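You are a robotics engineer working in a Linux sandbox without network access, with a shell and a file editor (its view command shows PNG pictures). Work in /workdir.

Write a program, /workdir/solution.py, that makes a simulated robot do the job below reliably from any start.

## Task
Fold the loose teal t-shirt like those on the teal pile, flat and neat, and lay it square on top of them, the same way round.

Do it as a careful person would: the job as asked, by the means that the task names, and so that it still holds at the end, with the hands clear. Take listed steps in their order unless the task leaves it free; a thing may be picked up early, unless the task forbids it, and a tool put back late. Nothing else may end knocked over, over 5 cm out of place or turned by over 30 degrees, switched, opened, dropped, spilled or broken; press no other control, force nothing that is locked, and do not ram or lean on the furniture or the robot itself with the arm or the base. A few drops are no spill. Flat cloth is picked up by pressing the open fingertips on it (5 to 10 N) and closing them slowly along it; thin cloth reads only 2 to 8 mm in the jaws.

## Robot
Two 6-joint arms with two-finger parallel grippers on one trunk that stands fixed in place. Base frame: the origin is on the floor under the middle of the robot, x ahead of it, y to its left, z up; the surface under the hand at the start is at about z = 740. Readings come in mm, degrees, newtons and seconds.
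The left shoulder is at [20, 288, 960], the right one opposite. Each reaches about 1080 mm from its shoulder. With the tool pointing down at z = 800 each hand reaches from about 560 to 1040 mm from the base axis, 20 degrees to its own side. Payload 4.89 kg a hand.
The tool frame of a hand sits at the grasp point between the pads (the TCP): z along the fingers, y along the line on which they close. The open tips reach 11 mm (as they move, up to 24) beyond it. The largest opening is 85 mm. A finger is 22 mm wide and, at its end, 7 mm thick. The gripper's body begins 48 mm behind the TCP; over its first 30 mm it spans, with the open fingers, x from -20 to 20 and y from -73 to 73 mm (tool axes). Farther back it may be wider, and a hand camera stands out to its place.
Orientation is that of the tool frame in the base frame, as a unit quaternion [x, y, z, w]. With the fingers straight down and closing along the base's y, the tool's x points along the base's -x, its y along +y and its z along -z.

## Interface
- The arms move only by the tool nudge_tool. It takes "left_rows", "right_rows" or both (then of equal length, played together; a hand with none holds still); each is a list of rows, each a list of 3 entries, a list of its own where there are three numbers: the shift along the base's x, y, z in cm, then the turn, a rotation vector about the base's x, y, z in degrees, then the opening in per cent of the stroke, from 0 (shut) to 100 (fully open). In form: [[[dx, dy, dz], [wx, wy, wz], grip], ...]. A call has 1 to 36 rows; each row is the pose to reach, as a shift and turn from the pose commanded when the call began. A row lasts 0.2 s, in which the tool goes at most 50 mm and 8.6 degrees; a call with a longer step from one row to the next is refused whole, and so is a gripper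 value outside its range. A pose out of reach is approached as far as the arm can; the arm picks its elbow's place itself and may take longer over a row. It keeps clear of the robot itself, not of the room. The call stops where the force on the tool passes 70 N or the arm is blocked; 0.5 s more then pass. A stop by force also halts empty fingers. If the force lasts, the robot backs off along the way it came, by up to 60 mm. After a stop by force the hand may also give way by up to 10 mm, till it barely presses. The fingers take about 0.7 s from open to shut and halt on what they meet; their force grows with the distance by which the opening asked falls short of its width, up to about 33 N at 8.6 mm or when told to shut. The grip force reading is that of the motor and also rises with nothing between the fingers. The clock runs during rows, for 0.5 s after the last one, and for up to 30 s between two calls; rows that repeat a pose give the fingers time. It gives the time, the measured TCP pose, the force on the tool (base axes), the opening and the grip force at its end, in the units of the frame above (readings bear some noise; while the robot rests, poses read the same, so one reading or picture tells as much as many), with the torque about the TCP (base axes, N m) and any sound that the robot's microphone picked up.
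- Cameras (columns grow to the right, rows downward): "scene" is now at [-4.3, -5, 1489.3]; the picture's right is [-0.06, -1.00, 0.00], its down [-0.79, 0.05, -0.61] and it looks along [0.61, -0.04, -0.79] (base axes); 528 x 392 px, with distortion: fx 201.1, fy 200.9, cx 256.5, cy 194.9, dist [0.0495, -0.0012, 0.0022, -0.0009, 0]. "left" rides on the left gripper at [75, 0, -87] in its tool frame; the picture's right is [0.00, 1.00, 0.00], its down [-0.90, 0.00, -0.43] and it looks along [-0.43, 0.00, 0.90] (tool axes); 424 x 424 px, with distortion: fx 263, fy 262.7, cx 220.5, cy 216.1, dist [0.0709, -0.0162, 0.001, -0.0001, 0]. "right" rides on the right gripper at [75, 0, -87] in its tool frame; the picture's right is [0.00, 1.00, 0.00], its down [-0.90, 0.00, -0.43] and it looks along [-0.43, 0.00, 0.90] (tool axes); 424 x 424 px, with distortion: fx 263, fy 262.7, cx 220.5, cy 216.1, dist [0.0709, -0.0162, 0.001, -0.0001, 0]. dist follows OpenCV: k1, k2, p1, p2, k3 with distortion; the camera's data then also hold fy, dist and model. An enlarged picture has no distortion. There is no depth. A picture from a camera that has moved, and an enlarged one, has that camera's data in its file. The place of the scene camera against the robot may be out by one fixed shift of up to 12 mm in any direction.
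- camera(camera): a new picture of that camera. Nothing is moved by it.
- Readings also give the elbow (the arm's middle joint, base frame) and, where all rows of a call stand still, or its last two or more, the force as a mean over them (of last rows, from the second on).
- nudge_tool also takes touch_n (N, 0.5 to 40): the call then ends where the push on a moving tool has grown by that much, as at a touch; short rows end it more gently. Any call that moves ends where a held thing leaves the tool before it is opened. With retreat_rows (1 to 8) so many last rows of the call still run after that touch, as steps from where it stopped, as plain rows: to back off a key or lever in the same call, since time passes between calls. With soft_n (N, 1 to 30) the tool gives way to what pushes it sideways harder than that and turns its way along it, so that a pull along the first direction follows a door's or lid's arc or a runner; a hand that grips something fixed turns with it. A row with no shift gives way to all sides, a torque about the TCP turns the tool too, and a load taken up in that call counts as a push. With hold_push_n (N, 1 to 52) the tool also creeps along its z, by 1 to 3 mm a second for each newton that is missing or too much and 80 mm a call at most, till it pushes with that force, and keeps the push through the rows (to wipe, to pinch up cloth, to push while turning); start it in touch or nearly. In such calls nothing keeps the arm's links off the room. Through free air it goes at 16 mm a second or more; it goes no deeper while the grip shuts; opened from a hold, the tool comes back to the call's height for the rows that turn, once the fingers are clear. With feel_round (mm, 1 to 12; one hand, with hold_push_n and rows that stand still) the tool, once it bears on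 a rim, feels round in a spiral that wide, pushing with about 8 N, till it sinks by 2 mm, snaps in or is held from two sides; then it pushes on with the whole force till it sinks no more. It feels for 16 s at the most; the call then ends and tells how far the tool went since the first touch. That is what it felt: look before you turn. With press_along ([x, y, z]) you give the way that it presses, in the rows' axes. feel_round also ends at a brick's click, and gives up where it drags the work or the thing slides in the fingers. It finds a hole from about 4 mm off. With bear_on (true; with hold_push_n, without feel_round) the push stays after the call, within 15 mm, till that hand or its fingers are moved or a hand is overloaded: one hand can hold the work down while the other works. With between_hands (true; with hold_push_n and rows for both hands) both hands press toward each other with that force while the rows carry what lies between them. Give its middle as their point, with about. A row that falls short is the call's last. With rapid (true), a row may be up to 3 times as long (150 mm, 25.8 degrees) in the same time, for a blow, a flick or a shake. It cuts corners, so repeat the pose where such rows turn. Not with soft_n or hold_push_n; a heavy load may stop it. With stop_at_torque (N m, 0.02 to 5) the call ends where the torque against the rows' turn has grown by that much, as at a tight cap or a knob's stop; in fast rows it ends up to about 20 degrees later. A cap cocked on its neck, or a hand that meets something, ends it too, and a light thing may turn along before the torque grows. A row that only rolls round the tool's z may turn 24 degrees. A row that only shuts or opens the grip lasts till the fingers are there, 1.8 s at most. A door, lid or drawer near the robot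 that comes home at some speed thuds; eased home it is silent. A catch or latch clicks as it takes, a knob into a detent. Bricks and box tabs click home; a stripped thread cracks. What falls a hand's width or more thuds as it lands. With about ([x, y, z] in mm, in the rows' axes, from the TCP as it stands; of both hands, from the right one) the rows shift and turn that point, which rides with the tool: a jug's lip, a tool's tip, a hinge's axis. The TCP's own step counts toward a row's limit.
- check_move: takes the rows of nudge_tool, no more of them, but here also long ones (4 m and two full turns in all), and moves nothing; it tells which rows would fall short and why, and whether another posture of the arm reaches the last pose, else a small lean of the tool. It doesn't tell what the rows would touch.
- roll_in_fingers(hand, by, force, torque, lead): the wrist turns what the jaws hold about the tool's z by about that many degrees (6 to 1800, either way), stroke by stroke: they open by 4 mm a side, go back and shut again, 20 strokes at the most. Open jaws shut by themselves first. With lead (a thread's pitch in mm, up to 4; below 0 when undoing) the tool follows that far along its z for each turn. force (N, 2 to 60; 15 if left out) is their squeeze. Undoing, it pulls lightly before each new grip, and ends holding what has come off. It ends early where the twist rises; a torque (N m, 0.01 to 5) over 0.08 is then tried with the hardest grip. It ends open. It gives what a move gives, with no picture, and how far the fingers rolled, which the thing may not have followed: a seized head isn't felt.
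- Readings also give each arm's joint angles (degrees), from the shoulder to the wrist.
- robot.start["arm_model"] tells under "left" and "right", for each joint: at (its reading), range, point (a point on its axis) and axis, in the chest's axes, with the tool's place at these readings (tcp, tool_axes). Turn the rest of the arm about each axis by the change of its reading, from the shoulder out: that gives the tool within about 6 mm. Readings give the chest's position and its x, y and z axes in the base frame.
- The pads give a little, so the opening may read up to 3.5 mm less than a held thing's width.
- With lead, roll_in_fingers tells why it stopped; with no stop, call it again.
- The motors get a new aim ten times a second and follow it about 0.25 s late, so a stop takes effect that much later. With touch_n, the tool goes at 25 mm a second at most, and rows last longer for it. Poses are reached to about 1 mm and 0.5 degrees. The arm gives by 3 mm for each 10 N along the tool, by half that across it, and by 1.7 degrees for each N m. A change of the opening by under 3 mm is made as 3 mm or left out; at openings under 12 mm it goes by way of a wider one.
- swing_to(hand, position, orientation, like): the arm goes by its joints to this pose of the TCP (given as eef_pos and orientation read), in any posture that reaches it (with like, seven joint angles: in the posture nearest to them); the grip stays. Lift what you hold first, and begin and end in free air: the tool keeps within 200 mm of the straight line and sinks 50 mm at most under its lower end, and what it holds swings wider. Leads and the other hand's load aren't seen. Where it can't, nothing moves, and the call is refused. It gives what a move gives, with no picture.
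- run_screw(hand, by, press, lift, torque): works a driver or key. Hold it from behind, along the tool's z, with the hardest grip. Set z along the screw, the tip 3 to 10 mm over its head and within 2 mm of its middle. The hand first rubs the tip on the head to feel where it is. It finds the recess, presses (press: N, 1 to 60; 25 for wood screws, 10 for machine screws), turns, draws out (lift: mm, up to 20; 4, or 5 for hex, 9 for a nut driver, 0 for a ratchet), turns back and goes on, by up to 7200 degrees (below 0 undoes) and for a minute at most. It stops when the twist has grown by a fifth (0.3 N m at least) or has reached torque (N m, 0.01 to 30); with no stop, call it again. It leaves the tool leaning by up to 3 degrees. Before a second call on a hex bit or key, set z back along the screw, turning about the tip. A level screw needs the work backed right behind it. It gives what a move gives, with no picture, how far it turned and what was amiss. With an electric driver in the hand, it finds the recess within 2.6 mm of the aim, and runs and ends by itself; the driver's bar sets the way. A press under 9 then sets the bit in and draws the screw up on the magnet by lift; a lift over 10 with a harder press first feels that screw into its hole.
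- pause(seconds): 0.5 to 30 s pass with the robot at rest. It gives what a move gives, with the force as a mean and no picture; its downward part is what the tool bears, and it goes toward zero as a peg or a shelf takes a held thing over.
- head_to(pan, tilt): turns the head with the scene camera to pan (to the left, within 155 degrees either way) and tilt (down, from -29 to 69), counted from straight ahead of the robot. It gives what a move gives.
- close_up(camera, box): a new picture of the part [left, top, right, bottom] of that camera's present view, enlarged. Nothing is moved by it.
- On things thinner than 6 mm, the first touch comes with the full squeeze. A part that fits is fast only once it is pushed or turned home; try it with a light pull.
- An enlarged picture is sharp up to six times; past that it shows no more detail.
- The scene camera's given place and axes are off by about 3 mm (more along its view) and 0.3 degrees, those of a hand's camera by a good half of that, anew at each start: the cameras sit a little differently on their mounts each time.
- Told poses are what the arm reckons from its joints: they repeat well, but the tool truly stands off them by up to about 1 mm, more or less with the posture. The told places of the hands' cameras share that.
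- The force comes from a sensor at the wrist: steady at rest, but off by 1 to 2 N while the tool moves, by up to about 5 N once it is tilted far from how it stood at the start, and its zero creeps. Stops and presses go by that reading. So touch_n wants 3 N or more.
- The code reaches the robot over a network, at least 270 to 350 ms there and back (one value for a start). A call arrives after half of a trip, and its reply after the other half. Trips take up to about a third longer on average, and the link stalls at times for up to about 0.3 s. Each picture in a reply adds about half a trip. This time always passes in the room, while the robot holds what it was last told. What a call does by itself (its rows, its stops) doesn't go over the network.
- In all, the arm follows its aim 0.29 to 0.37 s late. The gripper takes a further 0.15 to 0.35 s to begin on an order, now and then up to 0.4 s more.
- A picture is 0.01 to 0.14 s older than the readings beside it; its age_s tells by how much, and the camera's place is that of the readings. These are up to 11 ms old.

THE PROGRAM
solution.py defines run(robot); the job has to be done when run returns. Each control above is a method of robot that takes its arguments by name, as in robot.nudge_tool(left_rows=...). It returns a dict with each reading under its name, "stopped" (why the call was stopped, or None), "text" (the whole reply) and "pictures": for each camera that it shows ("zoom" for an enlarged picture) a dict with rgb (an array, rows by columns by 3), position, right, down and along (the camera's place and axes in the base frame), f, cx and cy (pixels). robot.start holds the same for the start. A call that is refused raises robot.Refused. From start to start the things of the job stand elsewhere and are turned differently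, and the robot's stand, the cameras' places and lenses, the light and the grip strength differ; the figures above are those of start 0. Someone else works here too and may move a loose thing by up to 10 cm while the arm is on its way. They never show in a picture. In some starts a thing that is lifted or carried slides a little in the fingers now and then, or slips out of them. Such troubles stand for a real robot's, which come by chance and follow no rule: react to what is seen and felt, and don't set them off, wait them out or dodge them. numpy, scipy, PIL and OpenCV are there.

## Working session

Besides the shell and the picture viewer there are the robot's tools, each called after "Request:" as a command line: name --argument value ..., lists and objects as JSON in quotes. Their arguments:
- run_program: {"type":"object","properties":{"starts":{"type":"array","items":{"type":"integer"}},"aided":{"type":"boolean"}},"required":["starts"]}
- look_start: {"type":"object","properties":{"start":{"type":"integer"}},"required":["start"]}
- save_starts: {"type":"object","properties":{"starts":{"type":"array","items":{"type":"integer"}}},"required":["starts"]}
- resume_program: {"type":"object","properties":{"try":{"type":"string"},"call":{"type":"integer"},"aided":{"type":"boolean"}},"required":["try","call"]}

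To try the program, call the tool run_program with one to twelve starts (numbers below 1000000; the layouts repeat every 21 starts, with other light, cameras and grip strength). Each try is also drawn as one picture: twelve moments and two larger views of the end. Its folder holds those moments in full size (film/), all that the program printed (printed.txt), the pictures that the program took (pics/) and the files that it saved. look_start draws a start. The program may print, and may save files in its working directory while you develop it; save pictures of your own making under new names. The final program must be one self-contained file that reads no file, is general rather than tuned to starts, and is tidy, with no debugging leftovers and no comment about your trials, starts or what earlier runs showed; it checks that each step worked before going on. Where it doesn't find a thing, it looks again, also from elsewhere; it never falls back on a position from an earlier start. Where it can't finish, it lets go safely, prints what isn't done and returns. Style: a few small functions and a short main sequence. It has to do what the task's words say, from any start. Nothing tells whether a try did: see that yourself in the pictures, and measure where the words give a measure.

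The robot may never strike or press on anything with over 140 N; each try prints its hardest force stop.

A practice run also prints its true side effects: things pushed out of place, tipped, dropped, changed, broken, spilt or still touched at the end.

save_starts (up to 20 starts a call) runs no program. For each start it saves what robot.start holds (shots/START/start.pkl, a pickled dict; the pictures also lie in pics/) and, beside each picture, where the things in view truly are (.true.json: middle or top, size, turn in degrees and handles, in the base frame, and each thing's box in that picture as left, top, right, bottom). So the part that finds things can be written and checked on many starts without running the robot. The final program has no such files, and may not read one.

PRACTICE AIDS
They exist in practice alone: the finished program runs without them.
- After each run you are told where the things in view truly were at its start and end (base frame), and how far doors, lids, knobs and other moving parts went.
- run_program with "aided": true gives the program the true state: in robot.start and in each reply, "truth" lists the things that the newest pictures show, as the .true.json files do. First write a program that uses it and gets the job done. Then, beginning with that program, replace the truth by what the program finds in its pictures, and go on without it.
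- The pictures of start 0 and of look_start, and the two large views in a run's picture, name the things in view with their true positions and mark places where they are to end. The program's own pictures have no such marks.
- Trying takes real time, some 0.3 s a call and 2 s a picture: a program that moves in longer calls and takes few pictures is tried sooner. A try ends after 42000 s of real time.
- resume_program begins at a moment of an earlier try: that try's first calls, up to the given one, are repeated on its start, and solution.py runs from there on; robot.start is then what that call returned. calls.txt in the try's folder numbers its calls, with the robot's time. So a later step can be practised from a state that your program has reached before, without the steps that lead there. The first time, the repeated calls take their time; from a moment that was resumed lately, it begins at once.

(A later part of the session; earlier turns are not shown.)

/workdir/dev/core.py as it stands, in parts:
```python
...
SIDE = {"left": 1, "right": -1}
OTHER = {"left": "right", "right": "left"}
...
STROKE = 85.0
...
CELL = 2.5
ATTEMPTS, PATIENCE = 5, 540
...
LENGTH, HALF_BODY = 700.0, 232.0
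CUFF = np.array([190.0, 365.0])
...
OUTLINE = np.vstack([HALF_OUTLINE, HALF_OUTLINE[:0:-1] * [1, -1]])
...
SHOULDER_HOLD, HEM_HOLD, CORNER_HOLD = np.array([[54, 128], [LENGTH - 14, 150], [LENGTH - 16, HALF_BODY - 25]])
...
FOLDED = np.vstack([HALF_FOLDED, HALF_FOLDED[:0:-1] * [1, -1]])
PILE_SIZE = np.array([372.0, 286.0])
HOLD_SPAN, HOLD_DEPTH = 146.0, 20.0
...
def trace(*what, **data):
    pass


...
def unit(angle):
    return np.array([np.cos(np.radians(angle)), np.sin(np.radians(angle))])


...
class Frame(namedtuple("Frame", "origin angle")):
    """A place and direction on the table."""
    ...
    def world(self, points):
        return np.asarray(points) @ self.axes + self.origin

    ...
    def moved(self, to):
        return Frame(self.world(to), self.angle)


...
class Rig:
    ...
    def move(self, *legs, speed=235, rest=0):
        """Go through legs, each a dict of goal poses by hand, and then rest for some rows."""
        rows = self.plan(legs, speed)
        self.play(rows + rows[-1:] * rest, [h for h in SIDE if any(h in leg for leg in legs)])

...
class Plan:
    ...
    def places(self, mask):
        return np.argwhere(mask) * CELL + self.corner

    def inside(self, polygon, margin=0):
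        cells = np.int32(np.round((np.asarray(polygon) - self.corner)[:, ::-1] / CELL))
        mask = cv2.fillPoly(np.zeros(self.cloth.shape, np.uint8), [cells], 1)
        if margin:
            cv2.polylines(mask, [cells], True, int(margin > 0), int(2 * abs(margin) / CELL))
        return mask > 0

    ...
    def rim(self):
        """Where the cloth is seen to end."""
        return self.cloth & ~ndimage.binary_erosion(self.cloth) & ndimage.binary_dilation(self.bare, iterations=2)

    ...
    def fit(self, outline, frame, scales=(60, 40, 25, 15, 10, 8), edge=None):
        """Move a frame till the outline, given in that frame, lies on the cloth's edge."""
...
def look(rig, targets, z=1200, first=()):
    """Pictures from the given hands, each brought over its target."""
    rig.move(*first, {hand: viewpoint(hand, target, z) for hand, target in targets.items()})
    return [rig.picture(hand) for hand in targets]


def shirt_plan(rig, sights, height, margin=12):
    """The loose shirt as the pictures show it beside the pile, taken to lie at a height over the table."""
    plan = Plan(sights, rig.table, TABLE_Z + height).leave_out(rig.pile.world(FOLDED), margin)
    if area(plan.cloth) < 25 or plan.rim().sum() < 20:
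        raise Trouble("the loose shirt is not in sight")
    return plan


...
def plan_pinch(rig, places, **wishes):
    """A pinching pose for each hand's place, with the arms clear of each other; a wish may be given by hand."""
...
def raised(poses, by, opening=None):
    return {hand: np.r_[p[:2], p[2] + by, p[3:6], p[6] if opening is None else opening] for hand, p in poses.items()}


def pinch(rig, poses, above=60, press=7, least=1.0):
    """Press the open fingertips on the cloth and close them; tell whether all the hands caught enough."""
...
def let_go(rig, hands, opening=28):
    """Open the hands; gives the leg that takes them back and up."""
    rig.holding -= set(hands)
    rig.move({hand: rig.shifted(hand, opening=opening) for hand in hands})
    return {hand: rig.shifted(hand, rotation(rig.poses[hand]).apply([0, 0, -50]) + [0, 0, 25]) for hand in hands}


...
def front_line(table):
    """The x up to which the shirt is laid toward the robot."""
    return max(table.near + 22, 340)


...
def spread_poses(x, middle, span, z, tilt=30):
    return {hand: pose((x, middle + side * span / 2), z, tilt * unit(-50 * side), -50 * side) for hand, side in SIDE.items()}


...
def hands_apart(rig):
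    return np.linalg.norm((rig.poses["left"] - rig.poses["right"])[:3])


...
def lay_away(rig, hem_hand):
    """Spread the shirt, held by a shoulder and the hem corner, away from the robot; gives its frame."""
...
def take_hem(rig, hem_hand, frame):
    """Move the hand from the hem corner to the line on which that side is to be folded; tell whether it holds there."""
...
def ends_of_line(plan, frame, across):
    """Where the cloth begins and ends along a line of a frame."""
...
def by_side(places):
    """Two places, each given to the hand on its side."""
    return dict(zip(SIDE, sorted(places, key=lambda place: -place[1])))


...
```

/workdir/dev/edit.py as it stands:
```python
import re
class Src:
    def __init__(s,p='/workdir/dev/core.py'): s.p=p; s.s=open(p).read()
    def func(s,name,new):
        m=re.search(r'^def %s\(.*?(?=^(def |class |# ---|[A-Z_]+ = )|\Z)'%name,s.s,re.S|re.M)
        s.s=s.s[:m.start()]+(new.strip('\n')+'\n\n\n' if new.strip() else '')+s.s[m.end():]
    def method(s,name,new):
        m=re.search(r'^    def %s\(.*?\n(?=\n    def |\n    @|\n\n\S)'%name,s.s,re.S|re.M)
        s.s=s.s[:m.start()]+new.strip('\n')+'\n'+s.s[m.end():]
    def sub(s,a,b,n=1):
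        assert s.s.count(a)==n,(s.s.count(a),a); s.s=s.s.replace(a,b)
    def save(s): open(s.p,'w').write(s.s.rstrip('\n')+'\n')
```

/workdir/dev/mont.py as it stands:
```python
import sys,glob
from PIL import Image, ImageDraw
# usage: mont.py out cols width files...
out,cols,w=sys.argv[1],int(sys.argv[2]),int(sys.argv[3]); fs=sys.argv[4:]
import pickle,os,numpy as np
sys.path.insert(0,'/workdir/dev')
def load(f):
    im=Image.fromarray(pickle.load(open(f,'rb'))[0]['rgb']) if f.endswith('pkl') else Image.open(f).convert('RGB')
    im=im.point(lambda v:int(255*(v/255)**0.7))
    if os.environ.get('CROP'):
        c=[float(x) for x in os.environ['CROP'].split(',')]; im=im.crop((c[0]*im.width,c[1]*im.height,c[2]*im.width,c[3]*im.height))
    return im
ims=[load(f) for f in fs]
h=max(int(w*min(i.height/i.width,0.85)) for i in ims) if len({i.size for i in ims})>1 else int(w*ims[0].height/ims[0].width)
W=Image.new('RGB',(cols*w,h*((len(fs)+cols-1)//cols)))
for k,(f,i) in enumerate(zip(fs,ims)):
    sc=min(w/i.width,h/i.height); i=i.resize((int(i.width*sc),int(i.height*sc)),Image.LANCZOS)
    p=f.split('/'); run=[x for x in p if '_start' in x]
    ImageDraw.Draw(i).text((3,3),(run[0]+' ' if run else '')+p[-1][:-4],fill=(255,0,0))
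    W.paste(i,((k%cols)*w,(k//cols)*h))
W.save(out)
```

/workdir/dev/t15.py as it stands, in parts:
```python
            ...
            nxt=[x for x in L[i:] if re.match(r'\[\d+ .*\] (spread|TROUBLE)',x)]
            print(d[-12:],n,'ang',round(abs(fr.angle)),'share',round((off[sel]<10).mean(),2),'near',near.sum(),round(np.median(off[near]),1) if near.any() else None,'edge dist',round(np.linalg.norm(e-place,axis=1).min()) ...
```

View /tmp/a.png

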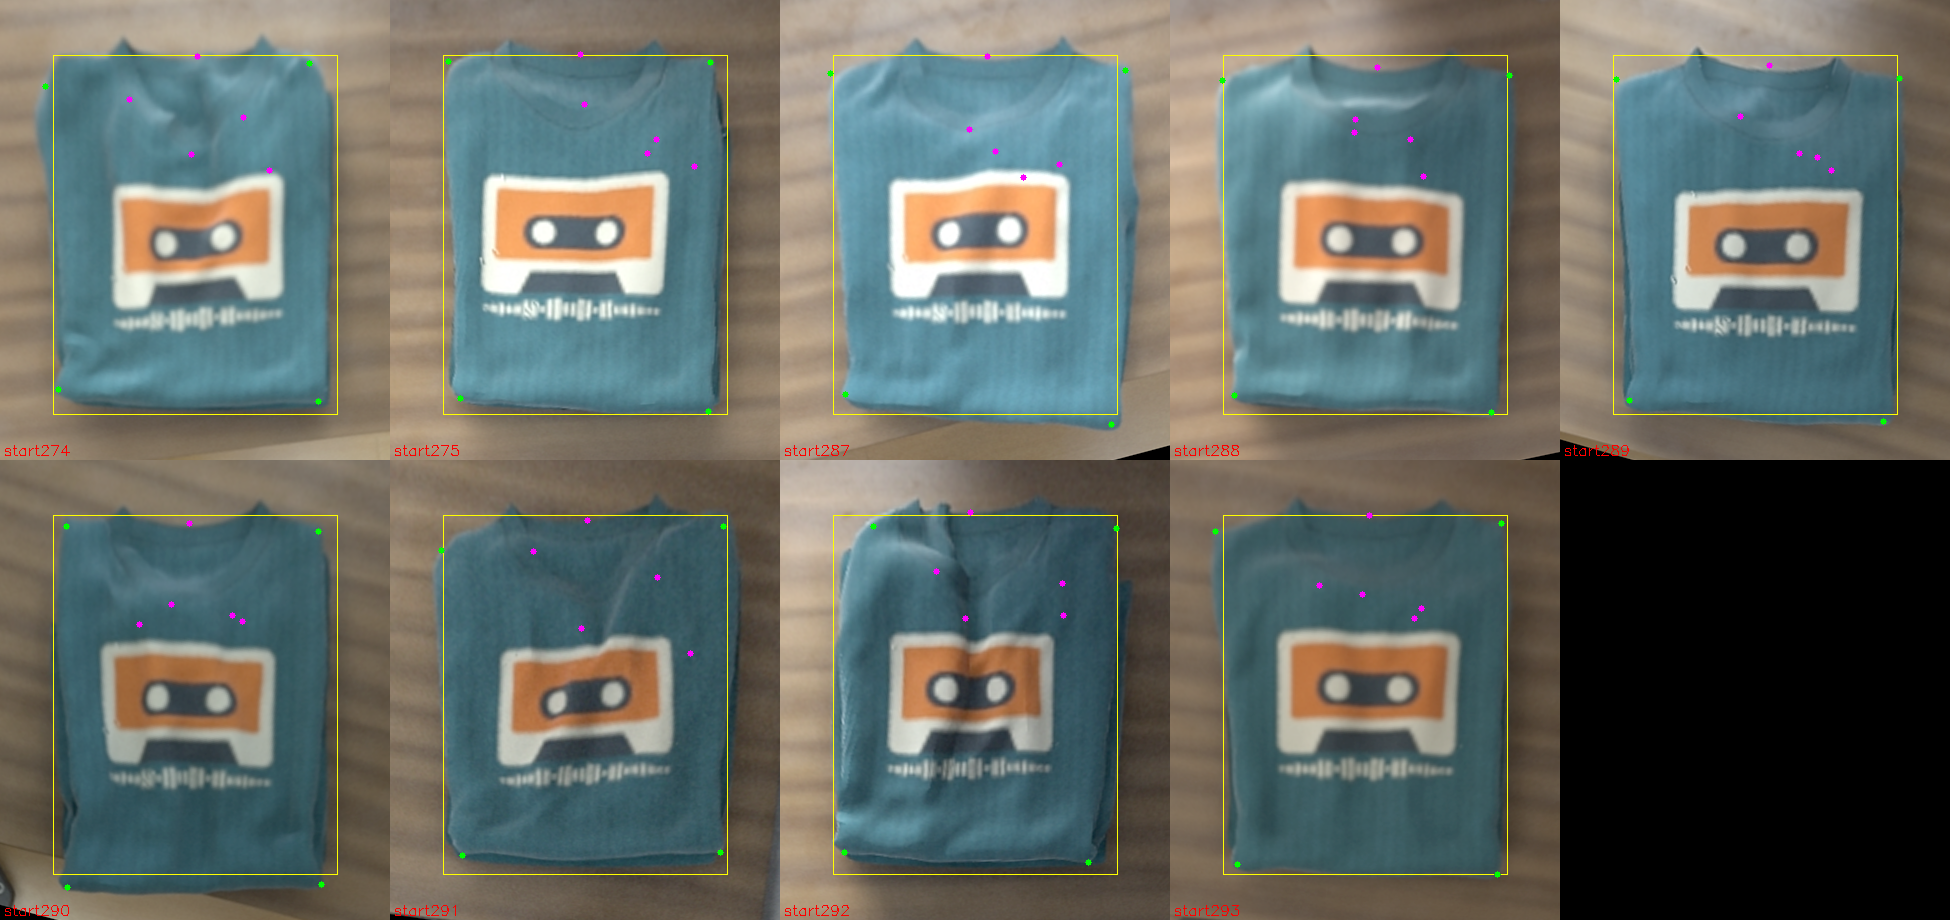

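```bash
cd /workdir; for d in runs/013_* runs/014_*; do n=${d##*start}; echo "$d L$((n%21)): $(grep -E '\] (half|print|swing)' $d/log.txt | head -3 | cut -d']' -f2- | tr '\n' '|' | cut -c1-220)"; done; grep -n -A12 '\] half' runs/014_start290/log.txt | cut -c1-250 | head -30;  grep -n -A12 '\] half' runs/014_start287/log.txt | cut -c1-250 | head -30
```

```text
runs/013_start252 L0:  half Frame([466. 116.],270.0) 366.41 0| print [10.9  6.8] -1.41| swing 10.02 {'left': 42.25482265247488, 'right': -0.10340340369478794}|
runs/013_start253 L1:  half Frame([544. -16.],268.5) 362.59 27.08| print [3.1 0.6] 2.95| swing 22.23 {'left': 36.42856594129863, 'right': -0.27434134722322656}|
runs/013_start255 L3:  half Frame([478. 242.],268.7) 365.58 58.03| print [  1.4 -11.1] -5.07| swing 3.74 {'left': 30.5711663711567, 'right': -0.15761414253814002}|
runs/013_start257 L5:  half Frame([467.  69.],268.5) 366.89 0| print [ 9.1 -2.3] 0.88| swing 18.28 {'left': 36.30600887282599, 'right': 0.08239129224641747}|
runs/013_start260 L8:  half Frame([663.  98.],268.0) 363.51 0| print [9.2 8.8] 3.21| swing 29.20 {'left': 36.15382500456959, 'right': -0.11511806946842995}|
runs/013_start263 L11:  half Frame([465.  66.],269.3) 366.64 17.72| print [2.  6.9] -2.89| swing 22.91 {'left': 36.11012363090727, 'right': -0.29678203413768955}|
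runs/013_start264 L12:  half Frame([473. 113.],268.5) 363.35 16.05| print [-3.1  3.4] -1.83| swing 26.35 {'left': 42.3863006751607, 'right': -0.37621351362308914}|
runs/013_start266 L14:  half Frame([596. -74.],267.6) 368.54 34.99|
runs/013_start267 L15:  half Frame([458. 239.],268.4) 349.89 39.14| print [15.  12.9] 4.18| swing 6.46 {'left': 40.625526327738655, 'right': -0.025204154468467535}|
runs/013_start268 L16: 
runs/013_start269 L17:  half Frame([ 476. -114.],267.0) 366.59 37.13| print [15.5 -4.6] -13.75| swing 51.75 {'left': 0.40805261261976433, 'right': 23.816467192193265}|
runs/013_start272 L20:  half Frame([488. 296.],270.0) 363.66 109.31| print [14.8 13.5] 2.25| swing 10.79 {'left': 30.278258061153377, 'right': -0.4767624657373216}|
runs/014_start273 L0: 
runs/014_start274 L1:  half Frame([535. -12.],267.7) 368.09 46.58| print [ -1.4 -13.4] 5.86| swing 22.58 {'left': 29.89729649431707, 'right': -0.33015062510567356}|
runs/014_start275 L2:  half Frame([467. 333.],268.6) 369.89 152.91| print [12.1 20.6] -2.37| swing 9.89 {'left': 24.50137824565314, 'right': -0.6181213497876511}|
runs/014_start277 L4: 
runs/014_start279 L6: 
runs/014_start287 L14:  half Frame([609. -85.],267.2) 368.11 32.75| print [19.1 10.7] -9.22| swing 21.29 {'left': 36.33615261258719, 'right': -0.5440387850426821}|
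runs/014_start288 L15:  half Frame([472. 243.],270.4) 368.54 61.57| print [9.8 2.2] -3.25| swing 19.88 {'left': 36.17385146132215, 'right': 0.06378166264101869}|
runs/014_start289 L16:  half Frame([601. 146.],268.5) 370.08 0| print [10.9 -0.8] -0.88| swing 29.02 {'left': 36.038955876507444, 'right': -0.02278197133005821}|
runs/014_start290 L17:  half Frame([ 481. -107.],267.3) 370.32 43.48| print [23.4 -1.2] -10.60| swing 51.77 {'left': 0.21226196124489702, 'right': 23.607915428104484}|
runs/014_start291 L18:  half Frame([473. 220.],269.8) 369.32 39.39| print [1.3 6.5] 1.37| swing 0.62 {'left': 30.74335585077744, 'right': -0.2369112269727683}|
runs/014_start292 L19:  half Frame([471. 205.],268.6) 366.90 21.94| print [0. 0.] 0.00| swing 25.01 {'left': 30.40938062174604, 'right': -0.46521015218976836}|
runs/014_start293 L20:  half Frame([490. 299.],268.8) 369.76 118.95| print [19.2 -7.2] -3.98| swing 0.98 {'left': 30.34900375500605, 'right': -0.38377317536750216}|
63:[48 123s 3519] half Frame([ 481. -107.],267.3) 370.32 43.48
64-[49 129s 3558]   . l[380, -464, 767, -27, -24, 48] w54.3 F[-2.8, -0.7, 1.2] r[562, -484, 768, -24, 7, -3] w52.9 F[0.4, 0.3, 1.5]
65-[50 135s 3842]   . l[381, -464, 769, -27, -24, 47] w4.1 F[-1.8, -0.2, 8.3] r[562, -483, 768, -24, 7, -3] w7.6 F[-1.3, 0.1, 7.6]
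66-[51 143s 4205]   . l[402, 157, 784, -2, -30, 47] w3.5 F[0.5, -0.1, -0.1] r[584, 150, 786, -2, -30, -2] w6.8 F[-1.5, -1.9, 1.8]
67-[52 143s 4225] flap
68-[52 143s 4225]     T {'centre': [484, 16, 755], 'corners': [[347, -126, 754], [606, -152, 763], [606, 150, 781], [337, 128, 745]], 'top_z': 791.0, 'own_corners': [[429, 137, 750], [549, 114, 745], [568, 19, 760], [549, 71, 757]], 'lies_open': 0.25
69-[53 145s 4301]   . l[401, 157, 783, -2, -30, 47] w27.5 F[-1.7, 0.1, -0.7] r[585, 149, 785, -2, -30, -2] w27.5 F[0.0, -2.0, 0.0]
70-[54 152s 4394]   . l[440, 399, 1150, 0, 0, 0] w83.2 F[-0.7, 0.0, 0.6] r[466, -754, 1200, 1, 0, 0] w82.9 F[0.1, -0.7, 0.1]
71-[55 152s 4395] pile Frame([ 532. -758.],11.7) Frame([ 532. -757.],11.9) 0.86
72-[55 152s 4396] push 1 225.00
73-[56 157s 4399]   . l[440, 400, 1150, 0, 0, 0] w83.2 F[-0.8, -0.2, 0.2] r[571, -942, 802, -1, 4, -78] w82.9 F[-0.1, 0.0, 0.3]
74-[57 160s 4401]   . l[440, 400, 1150, 0, 0, 0] w83.2 F[-1.0, -0.1, -0.1] r[571, -942, 757, -1, 4, -78] w82.9 F[0.1, 0.0, 0.7]
75-[58 164s 4407]   . l[440, 400, 1150, 0, 0, 0] w83.2 F[-0.9, 0.2, -0.1] r[518, -689, 757, -1, 4, -78] w82.9 F[-0.1, -2.2, 0.5]
63:[48 129s 3678] half Frame([609. -85.],267.2) 368.11 32.75
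64-[49 136s 3733]   . l[496, -443, 767, 7, -16, -73] w53.2 F[0.9, 0.8, 1.2] r[681, -459, 766, -6, 6, -3] w53.2 F[0.2, 0.0, 0.2]
65-[50 142s 4082]   . l[497, -442, 768, 8, -17, -73] w8.0 F[3.8, 0.0, 6.7] r[682, -459, 768, -6, 7, -3] w6.5 F[-1.8, 0.4, 7.0]
66-[51 149s 4398]   . l[521, 183, 783, 26, -20, -73] w7.2 F[1.9, -0.1, 3.1] r[705, 177, 786, 16, -24, -3] w5.5 F[-1.5, 0.4, 1.3]
67-[52 149s 4416] flap
68-[52 149s 4416]     T {'centre': [606, 46, 755], 'corners': [[463, -86, 747], [730, -126, 770], [732, 176, 779], [499, 207, 753]], 'top_z': 791.0, 'own_corners': [[576, 183, 741], [688, 138, 747], [682, 54, 749], [619, 49, 745]], 'lies_open': 0.25,
69-[53 152s 4495]   . l[521, 183, 783, 32, -18, -73] w27.9 F[1.1, 0.7, 1.9] r[705, 177, 785, 15, -24, -3] w28.3 F[-0.1, -0.3, 0.2]
70-[54 158s 4570]   . l[440, 400, 1149, 0, 0, 0] w82.8 F[-0.3, 0.3, 0.4] r[692, -695, 1200, 3, -1, 0] w83.2 F[-0.4, 0.4, -0.1]
71-[55 158s 4571] pile Frame([ 784. -704.],-13.7) Frame([ 784. -704.],-13.6) 0.86
72-[55 158s 4574] push 1 330.00
73-[56 165s 4578]   . l[440, 400, 1151, 0, 0, 0] w82.8 F[0.5, 0.3, 0.5] r[740, -888, 802, 1, 4, -104] w83.2 F[0.2, 0.6, -0.6]
74-[57 168s 4580]   . l[440, 400, 1151, 0, 0, 0] w82.8 F[0.7, 0.6, 0.5] r[740, -888, 757, 1, 4, -104] w83.2 F[-0.3, 0.1, 0.1]
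75-[58 173s 4587]   . l[440, 400, 1151, 0, 0, 0] w82.8 F[0.6, 0.2, 0.5] r[825, -535, 757, 1, 4, -104] w83.2 F[-0.6, -1.8, 1.3]
```

```bash
cd /workdir; for n in 273 277 279; do echo == $n; grep -vE '\]   \. |\]     T' runs/014_start$n/log.txt | cut -c1-200 | grep -E 'span|diagonal|cuff|spread|hem |one side|TROUBLE|tip|survey|END|laid'; done; ls runs/014_start279/*.png | tr '\n' ' '
```

```text
== 273
[3 2s 4] survey 333.44
[6 7s 9] tip [401.7  27.2] [402.3  22.5]
[16 32s 840] span 665.14
[19 40s 1103] diagonal [  0   5  50  80 125 175 380 405 395 385 380 370 355 340 325 285 260 190  85] 1858.00 {'left': 73.125, 'right': 243.125} 381.08
[19 40s 1103] TROUBLE drill
[26 55s 1384] survey 565.69
[29 60s 1387] tip [535.6 134.8] [537.2 137.5]
[39 85s 2106] span 725.39
[42 92s 2326] diagonal [  0  40  80 120 170 215 265 310 365 330 295 255 215 195 170 165 175 190 200  80] 1551.75 {'left': 107.5, 'right': 189.0625} 283.77
[46 104s 2749] cuff [-163.3 -311.3] Frame([ 470. -211.],122.8)
[54 131s 3789] spread Frame([ 704. -366.],94.8) 48.81
[54 131s 3789] hem [ 626.9 -150. ] [array([-180.,  247.]), array([-196.,  239.]), array([-212.,  241.]), array([-123.,  233.])]
[59 152s 4447] laid Frame([ 446. -308.],88.0) 538.15
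[63 158s 4519] one side Frame([ 528. -306.],94.1) 54.88
[68 180s 4943] laid Frame([ 446. -308.],88.0) 628.72
[72 186s 5016] one side Frame([ 385. -303.],82.7) 164.75
[72 186s 5017] TROUBLE the shirt would not lie flat
[78 194s 5023] survey 2236.31
[81 200s 5028] tip [ 337.5 -260.6] [ 337.2 -264.2]
[91 226s 5603] span 663.73
[94 234s 5908] diagonal [  0  10  40  95 130 160 185 210 230 245 210 245 290 335 315 260 190 130  60] 1365.25 {'left': 75.9375, 'right': 185.3125} 239.40
[105 260s 6615] span 666.80
[108 268s 6786] diagonal [  0 100  95  95 100 140 175 200 225 225 255 290 280 235 190 145 105  65  30] 1205.25 {'left': 94.375, 'right': 106.875} 242.60
[119 294s 7187] span 678.67
[122 301s 7286] diagonal [  0 105 105 145 180 210 235 260 275 285 290 290 200 205 190 155 115  75  25] 1373.50 {'left': 131.875, 'right': 106.875} 262.16
[126 313s 7442] cuff [-152.6  338.5] Frame([457. 324.],-118.8)
[132 336s 7684] END Traceback (most recent call last):
    try: f(spy); spy.say('END ok')
== 277
[3 2s 4] survey 358.88
[6 7s 8] tip [450.3 -62.8] [451.5 -65.2]
[16 29s 763] span 668.93
[19 37s 1069] diagonal [  0   5  50  85 130 170 325 410 400 390 380 380 365 350 335 295 260 205 130   0] 1885.25 {'left': 75.0, 'right': 243.4375} 386.76
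[19 37s 1069] TROUBLE drill
[26 55s 1447] survey 627.56
[29 60s 1451] tip [531.7  28.8] [529.4  31.2]
[39 88s 2280] span 737.27
[42 96s 2590] diagonal [  0  20  30 135 230 250 285 340 360 380 400 405 415 430 440 335 180 140 100  55  20] 1973.75 {'left': 102.1875, 'right': 101.25} 395.55
[53 117s 3290] span 681.38
[56 124s 3573] diagonal [  0  80 205 265 280 315 355 375 390 405 410 420 430 430 215 170 125  85  50   0] 2036.00 {'left': 243.75, 'right': 105.3125} 407.12
[60 136s 3997] cuff [-45.8 252.3] Frame([649. 308.],-133.8)
[68 162s 4736] spread Frame([724. 505.],-95.6) 6.88
[68 162s 4736] hem [687.1 150. ] [array([-222.,  173.]), array([-215.,  190.]), array([-210.,  203.]), array([-204.,  209.])]
[73 182s 5225] laid Frame([446. 465.],-88.0) 618.43
[77 188s 5302] one side Frame([465. 478.],-91.0) 13.69
[82 210s 5902] laid Frame([446. 465.],-88.0) 623.13
[86 216s 5996] one side Frame([444. 472.],-87.9) 96.25
[86 216s 5997] TROUBLE the shirt would not lie flat
[92 226s 6005] survey 2588.62
[95 232s 6009] tip [ 343.2 -231.4] [ 343.8 -232.5]
[110 263s 6656] span 678.31
[113 271s 6802] diagonal [  0  10  15  70 125 230 345 335 315 290 275 255 230 210 230 250 265 220 125   0] 1514.75 {'left': 52.1875, 'right': 243.75} 280.39
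[117 282s 6963] cuff [-112.9 -259.3] Frame([ 613. -153.],143.5)
[123 293s 7096] cuff [-115.4 -254.3] Frame([ 639. -149.],149.1)
[129 304s 7228] cuff [-112.9 -259.3] Frame([ 639. -148.],148.7)
[133 313s 7316] TROUBLE the shoulder could not be taken
[140 328s 7439] survey 898.56
[143 334s 7443] tip [333.8 -17.5] [ 273.4 -122.2]
[144 336s 7445] END Traceback (most recent call last):
    try: f(spy); spy.say('END ok')
    take_tip(rig, plan)
  File "/workdir/dev/core.py", line 674, in take_tip
== 279
[3 2s 3] survey 351.31
[6 7s 7] tip [369.2  41.2] [367.5  38.8]
[16 27s 703] span 676.69
[19 35s 1016] diagonal [  0  15  50  90 135 180 325 405 400 385 380 375 360 345 335 290 260 200 115  25] 1881.00 {'left': 77.8125, 'right': 226.5625} 381.54
[23 46s 1361] cuff [ -37.8 -262.9] Frame([ 655. -223.],133.5)
[31 71s 2164] spread Frame([ 742. -318.],97.0) 0.00
[31 71s 2164] hem [ 688.7 -150. ] [array([-176.,  236.]), array([-188.,  237.]), array([-210.,  235.]), array([-223.,  234.])]
[36 91s 2841] laid Frame([ 446. -279.],88.0) 620.65
[38 94s 2931] TROUBLE drill
[44 104s 2941] survey 2439.12
[47 109s 2945] tip [328.8 412.9] [328.8 417.5]
[57 138s 3800] span 670.92
[60 145s 4108] diagonal [  0  20  50  85 135 175 220 225 190 250 295 330 300 270 230 180 125  85  85] 1309.50 {'left': 76.25, 'right': 141.5625} 262.45
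[71 171s 4907] span 669.11
[74 179s 5113] diagonal [  0  35  65 105 140 185 225 270 260 235 265 245 220 195 165 125  85  90  90] 1222.00 {'left': 90.3125, 'right': 93.4375} 247.90
[85 200s 5679] span 685.25
[88 208s 5953] diagonal [  0  30  55  95 140 325 405 400 395 390 380 365 350 335 310 275 255 165 105  25] 1915.00 {'left': 81.5625, 'right': 185.9375} 375.67
[92 220s 6310] cuff [ -91.8 -224.9] Frame([ 635. -190.],138.7)
[100 245s 6904] spread Frame([ 734. -297.],95.1) 926.44
[108 264s 7154] span 705.14
[118 287s 7431] span 728.74
[121 293s 7507] diagonal [  0   0  65 150 225 305 355 320 270 305 325 300 280 260 235 205 170  75  40  25] 1516.75 {'left': 123.125, 'right': 134.6875} 299.31
[132 315s 7705] span 729.75
[135 323s 7785] diagonal [  0   5  40  75 115 160 205 420 405 390 385 375 360 345 335 295 260 240 180  90   0] 1918.00 {'left': 64.375, 'right': 210.625} 382.13
[138 336s 7899] END Traceback (most recent call last):
    try: f(spy); spy.say('END ok')
    plan = shirt_plan(rig, look(rig, {hand: cuff - [90, 170 * side]}, 1100, first), 4, 15)
runs/014_start279/film.png runs/014_start279/v003_survey.png runs/014_start279/v006_tip.png runs/014_start279/v023_cuff.png runs/014_start279/v031_spread.png runs/014_start279/v044_survey.png runs/014_start279/v047_tip.png runs/014_start279/v092_cuff.png runs/014_start279/v100_spread.png 
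```

```bash
cd /workdir; python - <<'E'
import glob,re
for d in sorted(glob.glob('runs/01[1234]_*')):
    L=[l.rstrip() for l in open(d+'/log.txt')]
    T='\n'.join(L); T=re.sub(r'\n +(?=\d)',' ',T); L=T.split('\n')
    out=[]
    for l in L:
        m=re.match(r'\[(\d+) (\d+)s \d+\] (\w+( side)?) ?(.*)',l)
        if not m: continue
        k,r=m[3],m[5]
        if k=='diagonal': out.append('D(%s,%s)'%(re.search(r'\] (\d+)',r)[1],r.split()[-1][:3]))
        elif k=='span' and float(r)<630: out.append('short')
        elif k=='cuff': out.append('c')
        elif k=='spread': out.append('sp'+r.split()[-1].split('.')[0])
        elif k=='one side': out.append('o'+r.split()[-1].split('.')[0])
        elif k=='TROUBLE': out.append('T:'+r[:14]+'|')
        elif k=='stacked': out.append('STACK')
        elif k=='tip': out.append('tip')
    s=' '.join(out)
    if not re.fullmatch(r'tip D\(\d+,3[5-9]\d\) c (sp\d+ )?o\d+ (STACK ?)*',s): print(d[5:],s)
E
cd dev; python mont.py /tmp/a.png 3 600 ../runs/014_start279/v092_cuff.png ../runs/014_start279/v100_spread.png ../runs/014_start279/pics/096_scene.png ../runs/014_start273/v046_cuff.png ../runs/014_start273/v054_spread.png ../runs/014_start277/v117_cuff.png
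```

```text
011_start210 tip D(1829,231) c o0 STACK T:drill| T:the hanging sh| tip T:the hanging sh| tip
011_start211 tip D(1891,225) c o0 STACK T:drill| D(1694,179)
011_start212 tip D(1670,216) T:drill| tip D(1785,182) c D(1747,49.) c o945 T:the shirt woul| tip tip tip tip tip T:the loose shir| tip tip tip tip tip T:the loose shir| tip tip tip tip tip T:the loose shir|
011_start214 tip D(1714,220) c D(1535,174) c o0 o0 STACK
011_start216 tip D(1849,241) c o1 STACK T:drill| T:the hanging sh| tip T:the hanging sh| tip
011_start217 tip T:drill| tip T:the hanging sh| tip short D(1959,210) c o0 o0
011_start218 tip D(1631,211) c o5 STACK
011_start219 tip D(1811,220) c o1 STACK
011_start222 tip D(1713,227) c T:drill| tip tip tip tip tip T:the loose shir| tip tip tip tip tip T:the loose shir| tip tip tip tip tip T:the loose shir| tip tip tip tip tip T:the loose shir|
011_start224 tip D(1852,203) c o0 STACK
011_start227 tip tip tip tip tip short D(1583,176) c o980 T:the shirt woul| tip D(1051,159) D(1644,161) c o103 T:the shirt woul| tip
011_start228 tip D(1709,231) c o0 STACK T:drill| D(1623,211) c o118 T:the shirt woul| tip
012_start231 tip D(1641,202) c sp0 o0 STACK T:drill|
012_start233 tip D(1861,218) c sp1 o30 STACK T:drill| D(1210,108)
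012_start234 tip T:drill| tip short D(1714,180) c sp1 o0 STACK
012_start235 tip D(1862,234) c sp0 o0 STACK T:drill| D(1701,197)
012_start237 tip D(1752,226) c sp0 o6 STACK T:drill| D(1901,235) c
012_start238 tip D(1737,221) c sp3 o42 STACK T:drill| D(1413,120)
012_start240 tip D(1832,214) c sp1 o40 STACK
012_start241 tip D(1990,227) c sp0 o10 STACK
012_start244 tip D(1647,208) c sp0 o5 STACK
012_start248 tip D(1499,174) c sp0 o0 STACK
012_start249 tip D(1836,235) c sp0 o6 STACK T:drill|
012_start250 tip D(1832,219) T:drill| tip T:the lowest cor| tip D(1671,162) D(1752,49.) c sp196
013_start266 tip D(1743,371) c sp0 o0 T:the pile is ou| tip short D(1797,358) c
013_start268 tip D(1811,374) c sp0 o95 o404 T:the shirt woul| tip D(1392,276) D(1615,320) c sp3
014_start273 tip D(1858,381) T:drill| tip D(1551,283) c sp48 o54 o164 T:the shirt woul| tip D(1365,239) D(1205,242) D(1373,262) c
014_start275 tip D(1408,297) T:drill| tip T:the shirt coul| tip short D(1427,302) c sp33 o32 STACK
014_start277 tip D(1885,386) T:drill| tip D(1973,395) D(2036,407) c sp6 o13 o96 T:the shirt woul| tip D(1514,280) c c c T:the shoulder c| tip
014_start279 tip D(1881,381) c sp0 T:drill| tip D(1309,262) D(1222,247) D(1915,375) c sp926 D(1516,299) D(1918,382)
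014_start289 tip D(1624,342) c sp9 o0 STACK STACK
014_start291 tip D(1962,389) c sp17 o0 o3 o0 STACK
014_start292 tip D(1836,376) c sp0 o0 o0 o1 STACKTraceback (most recent call last):
  File "/workdir/dev/mont.py", line 13, in <module>
    ims=[load(f) for f in fs]
         ~~~~^^^
  File "/workdir/dev/mont.py", line 8, in load
    im=Image.fromarray(pickle.load(open(f,'rb'))[0]['rgb']) if f.endswith('pkl') else Image.open(f).convert('RGB')
                                                                                      ~~~~~~~~~~^^^
    fp = builtins.open(filename, "rb")
FileNotFoundError: [Errno 2] No such file or directory: '../runs/014_start279/pics/096_scene.png'
```

View /tmp/a.png

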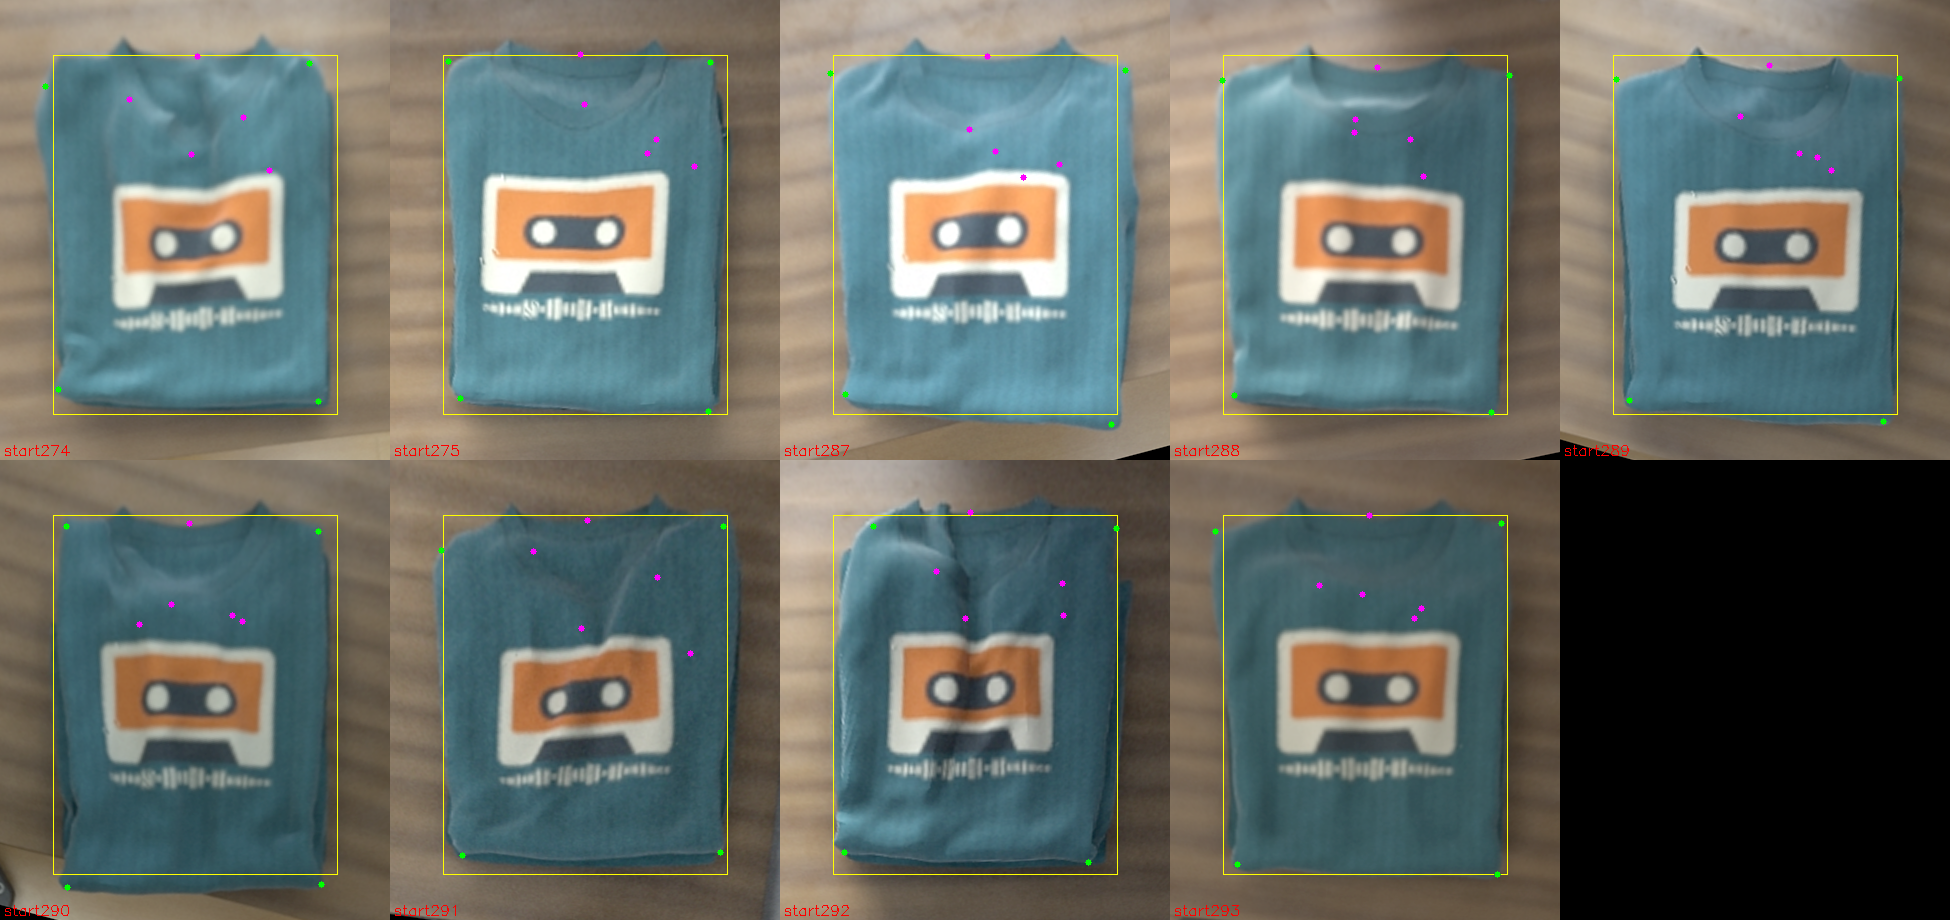

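```bash
cd /workdir/dev; python mont.py /tmp/a.png 3 560 ../runs/014_start279/v092_cuff.png ../runs/014_start279/v100_spread.png $(ls ../runs/014_start279/s09*_scene.pkl | head -1) ../runs/014_start273/v046_cuff.png ../runs/014_start273/v054_spread.png ../runs/014_start277/v117_cuff.png; sed -n '/^\[92 /,/^\[100 /p' ../runs/014_start279/log.txt | cut -c1-220
```

```text
[92 220s 6310] cuff [ -91.8 -224.9] Frame([ 635. -190.],138.7)
[92 220s 6310]     T {'centre': [466, 41, 751], 'corners': [[323, 432, 834], [340, -316, 786], [584, -237, 742], [741, 205, 743]], 'top_z': 862.0, 'own_corners': [[325, 428, 846], [623, 109, 750], [365, -320, 782], [743,
[93 225s 6420]   . l[350, 413, 844, 0, 0, -50] w3.6 F[0.5, -0.9, -0.5] r[679, -58, 766, 0, 0, -41] w40.3 F[-0.2, -1.2, 0.6]
[94 228s 6518]   . l[350, 413, 844, 0, 0, -50] w3.6 F[0.4, -0.6, -0.4] r[679, -57, 767, 0, 0, -41] w4.0 F[0.4, 1.0, 6.7]
[95 233s 6675]   . l[401, 414, 1299, 0, 0, -90] w3.6 F[0.5, -4.2, -0.7] r[398, -235, 1295, 0, 0, -90] w3.6 F[0.3, 2.7, -0.4]
[96 233s 6682] hanging 649.11
[96 233s 6682]     T {'centre': [391, 15, 1140], 'corners': [[387, -281, 1232], [392, -283, 1076], [402, 442, 1301], [390, 447, 1290]], 'top_z': 1315.0, 'own_corners': [[389, 442, 1301], [427, -20, 1229], [362, -136, 793
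[97 239s 6790]   . l[840, 414, 785, 18, 0, -90] w3.6 F[-1.5, -2.8, 0.2] r[841, -235, 786, 18, 0, -90] w3.6 F[0.0, 1.0, 1.2]
[98 241s 6818]   . l[840, 415, 784, 18, 0, -90] w28.4 F[-0.3, -0.9, 0.0] r[841, -235, 785, 18, 0, -90] w3.6 F[0.3, -1.0, 0.7]
[99 245s 6899]   . l[559, 186, 1200, 1, 0, 0] w85.1 F[0.2, -1.4, -0.6] r[841, -235, 784, 18, 0, -90] w3.6 F[0.7, -0.8, 0.3]
[100 245s 6904] spread Frame([ 734. -297.],95.1) 926.44
```

View /tmp/a.png

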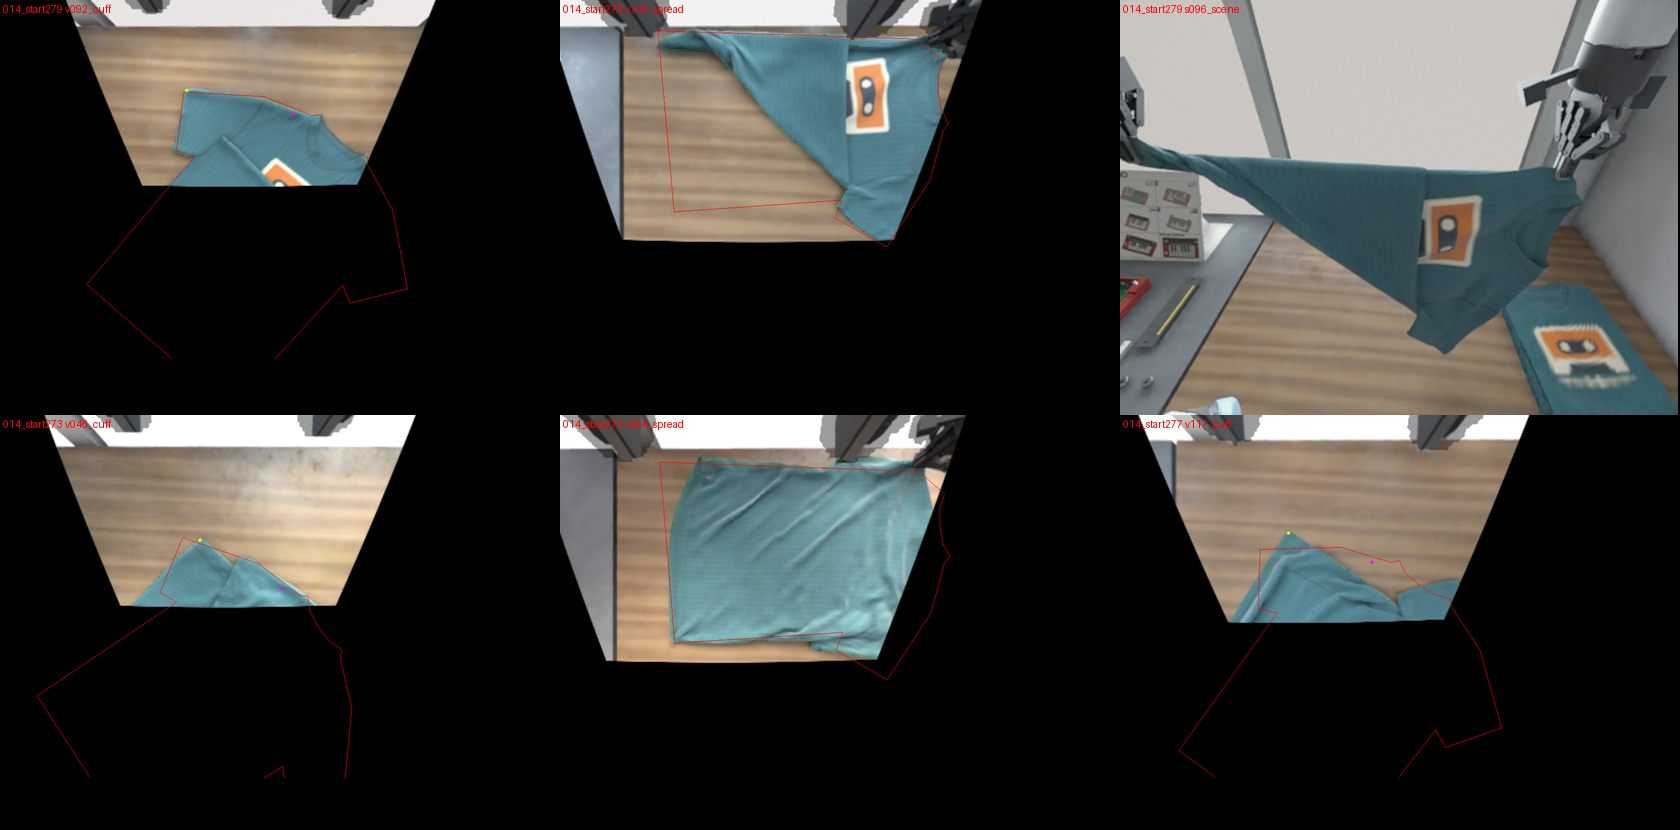

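```bash
cd /workdir
cd dev; cat > e8.py <<'E'
from edit import Src
s=Src()
s.sub("ATTEMPTS, PATIENCE = 5, 540","ATTEMPTS, PATIENCE = 8, 660")
s.sub("middle.mean() < 240 or middle.max() < 290 or beside","middle.mean() < 290 or beside")
s.sub("[LENGTH - 14, 150]","[LENGTH - 19, 150]")
s.sub("""[1] - 14 - 4 * attempt, across])""","""[1] - 19 - 4 * attempt, across])""")
s.sub("{hem_hand: place}, yaw=frame.angle, opening=40)","{hem_hand: place}, yaw=frame.angle, opening=48)")
s.sub("ends_of_line(plan, frame, bottom)[1] - 14, bottom)","ends_of_line(plan, frame, bottom)[1] - 19, bottom)")
s.sub("by_side(frame.world(points)), yaw=frame.angle, opening=40)","by_side(frame.world(points)), yaw=frame.angle, opening=48)")
s.sub("""    def misfit(self, polygon, margin):""","""    def rim_along(self, polygon, margin):
        \"\"\"Where the cloth is seen to end close to a polygon's sides.\"\"\"
        return self.places(self.rim() & self.inside(polygon, margin) & ~self.inside(polygon, -margin))

    def misfit(self, polygon, margin):""")
s.sub("""            band = plan.inside(frame.world(FOLDED), 14) & ~plan.inside(frame.world(FOLDED), -14)
            share = (band & plan.rim()).sum() * CELL / (2 * PILE_SIZE.sum())
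""","""            share = len(plan.rim_along(frame.world(FOLDED), 14)) * CELL / (2 * PILE_SIZE.sum())
""")
s.func("take_shoulder",'''
def take_shoulder(rig, hem_hand, depth):
    """Lay the hanging sleeve on the table and move the hand at the cuff over to its shoulder; tell whether it holds there."""
    hand, side = OTHER[hem_hand], SIDE[hem_hand]
    x, y = rig.poses[hem_hand][:2]
    laid = spread_poses(front_line(rig.table) + 10, (y + rig.poses[hand][1]) / 2, hands_apart(rig) - 30, 845, 0)
    rig.move(raised(rig.poses, min(depth, 410) - 495), laid)
    cuff = np.array([x - 30, y - 200 * side])
    first = [let_go(rig, [hand], STROKE)]
    for attempt in range(3):
        plan = shirt_plan(rig, look(rig, {hand: cuff - [90, 170 * side]}, 1100, first), 4, 15)
        edge, limit = plan.edge(), cuff[0] - 230
        edge = edge[edge[:, 0] > limit]
        if len(edge) < 100:
            break
        cuff, first = edge[(edge @ unit(33 * side)).argmax()], []
        frame = plan.fit(OUTLINE, Frame(cuff, 133 * side).moved(-CUFF * [1, -side]), edge=edge)
        place = frame.world((SHOULDER_HOLD + [4 * attempt, 0]) * [1, -side])
        share = (plan.rim_along(frame.world(OUTLINE), 10)[:, 0] > limit).sum() / len(edge)
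        trace("cuff", cuff - [x, y], frame, share, plan=plan, marks=[cuff, place], outline=frame.world(OUTLINE), truth=True)
        if share < 0.68:
            break
        if pinch(rig, plan_pinch(rig, {hand: place}, yaw=frame.angle, opening=40, slack=50)):
            return True
    return False
''')
s.sub("""                take_shoulder(rig, hem_hand, depth)
                if take_hem(rig, hem_hand, lay_away(rig, hem_hand)):""","""                if take_shoulder(rig, hem_hand, depth) and take_hem(rig, hem_hand, lay_away(rig, hem_hand)):""")
s.sub("pile.moved([HOLD_DEPTH - 163 - offset[0] / 2, 0])","pile.moved([HOLD_DEPTH - 163 - min(offset[0], 10) / 2, 0])")
s.save()
E
python e8.py
sed -i 's|print(d\[-12:\],n,|print(d[-12:],n,"new",round((plan.rim_along(fr.world(OUTLINE),10)[:,0]>cuff[0]-230).sum()/sel.sum(),2),|' t15.py; python t15.py | cut -c1-50 | sort -k4 -n | head -14
cd ..; python - <<'E'
import glob,re,numpy as np
for d in sorted(glob.glob('runs/01[01234]_*')):
    T=open(d+'/log.txt').read()
    m=re.search(r'\] tip \[(.*?)\] \[(.*?)\]',T); a,b=[np.array(x.split(),float) for x in m.groups()] if m else (0,0)
    P=[np.array(x.split(),float) for x in re.findall(r'\] pile Frame\(.*?\) Frame\(\[(.*?)\]',T)]
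    dp=np.linalg.norm(P[1]-P[0]) if len(P)>1 else -1
    if np.linalg.norm(a-b)>20 or dp>12: print(d,a,b,dp)
E
```

```text
014_start277 117 new 0.18 ang 144 share 0.17 near 
014_start277 129 new 0.23 ang 149 share 0.21 near 
014_start277 123 new 0.25 ang 149 share 0.21 near 
014_start273 46 new 0.64 ang 123 share 0.62 near 6
014_start273 126 new 0.75 ang 119 share 0.75 near 
013_start267 23 new 0.77 ang 123 share 0.76 near 7
012_start238 23 new 0.81 ang 128 share 0.8 near 70
014_start279 92 new 0.81 ang 139 share 0.81 near 7
013_start266 95 new 0.82 ang 139 share 0.82 near 7
013_start272 23 new 0.82 ang 135 share 0.82 near 7
012_start237 104 new 0.83 ang 137 share 0.83 near 
012_start233 23 new 0.84 ang 131 share 0.84 near 7
014_start275 72 new 0.84 ang 118 share 0.82 near 3
014_start291 23 new 0.84 ang 133 share 0.84 near 7
runs/011_start227 [ 475.1 -329.9] [ 511.1 -454.3] 0.0
```

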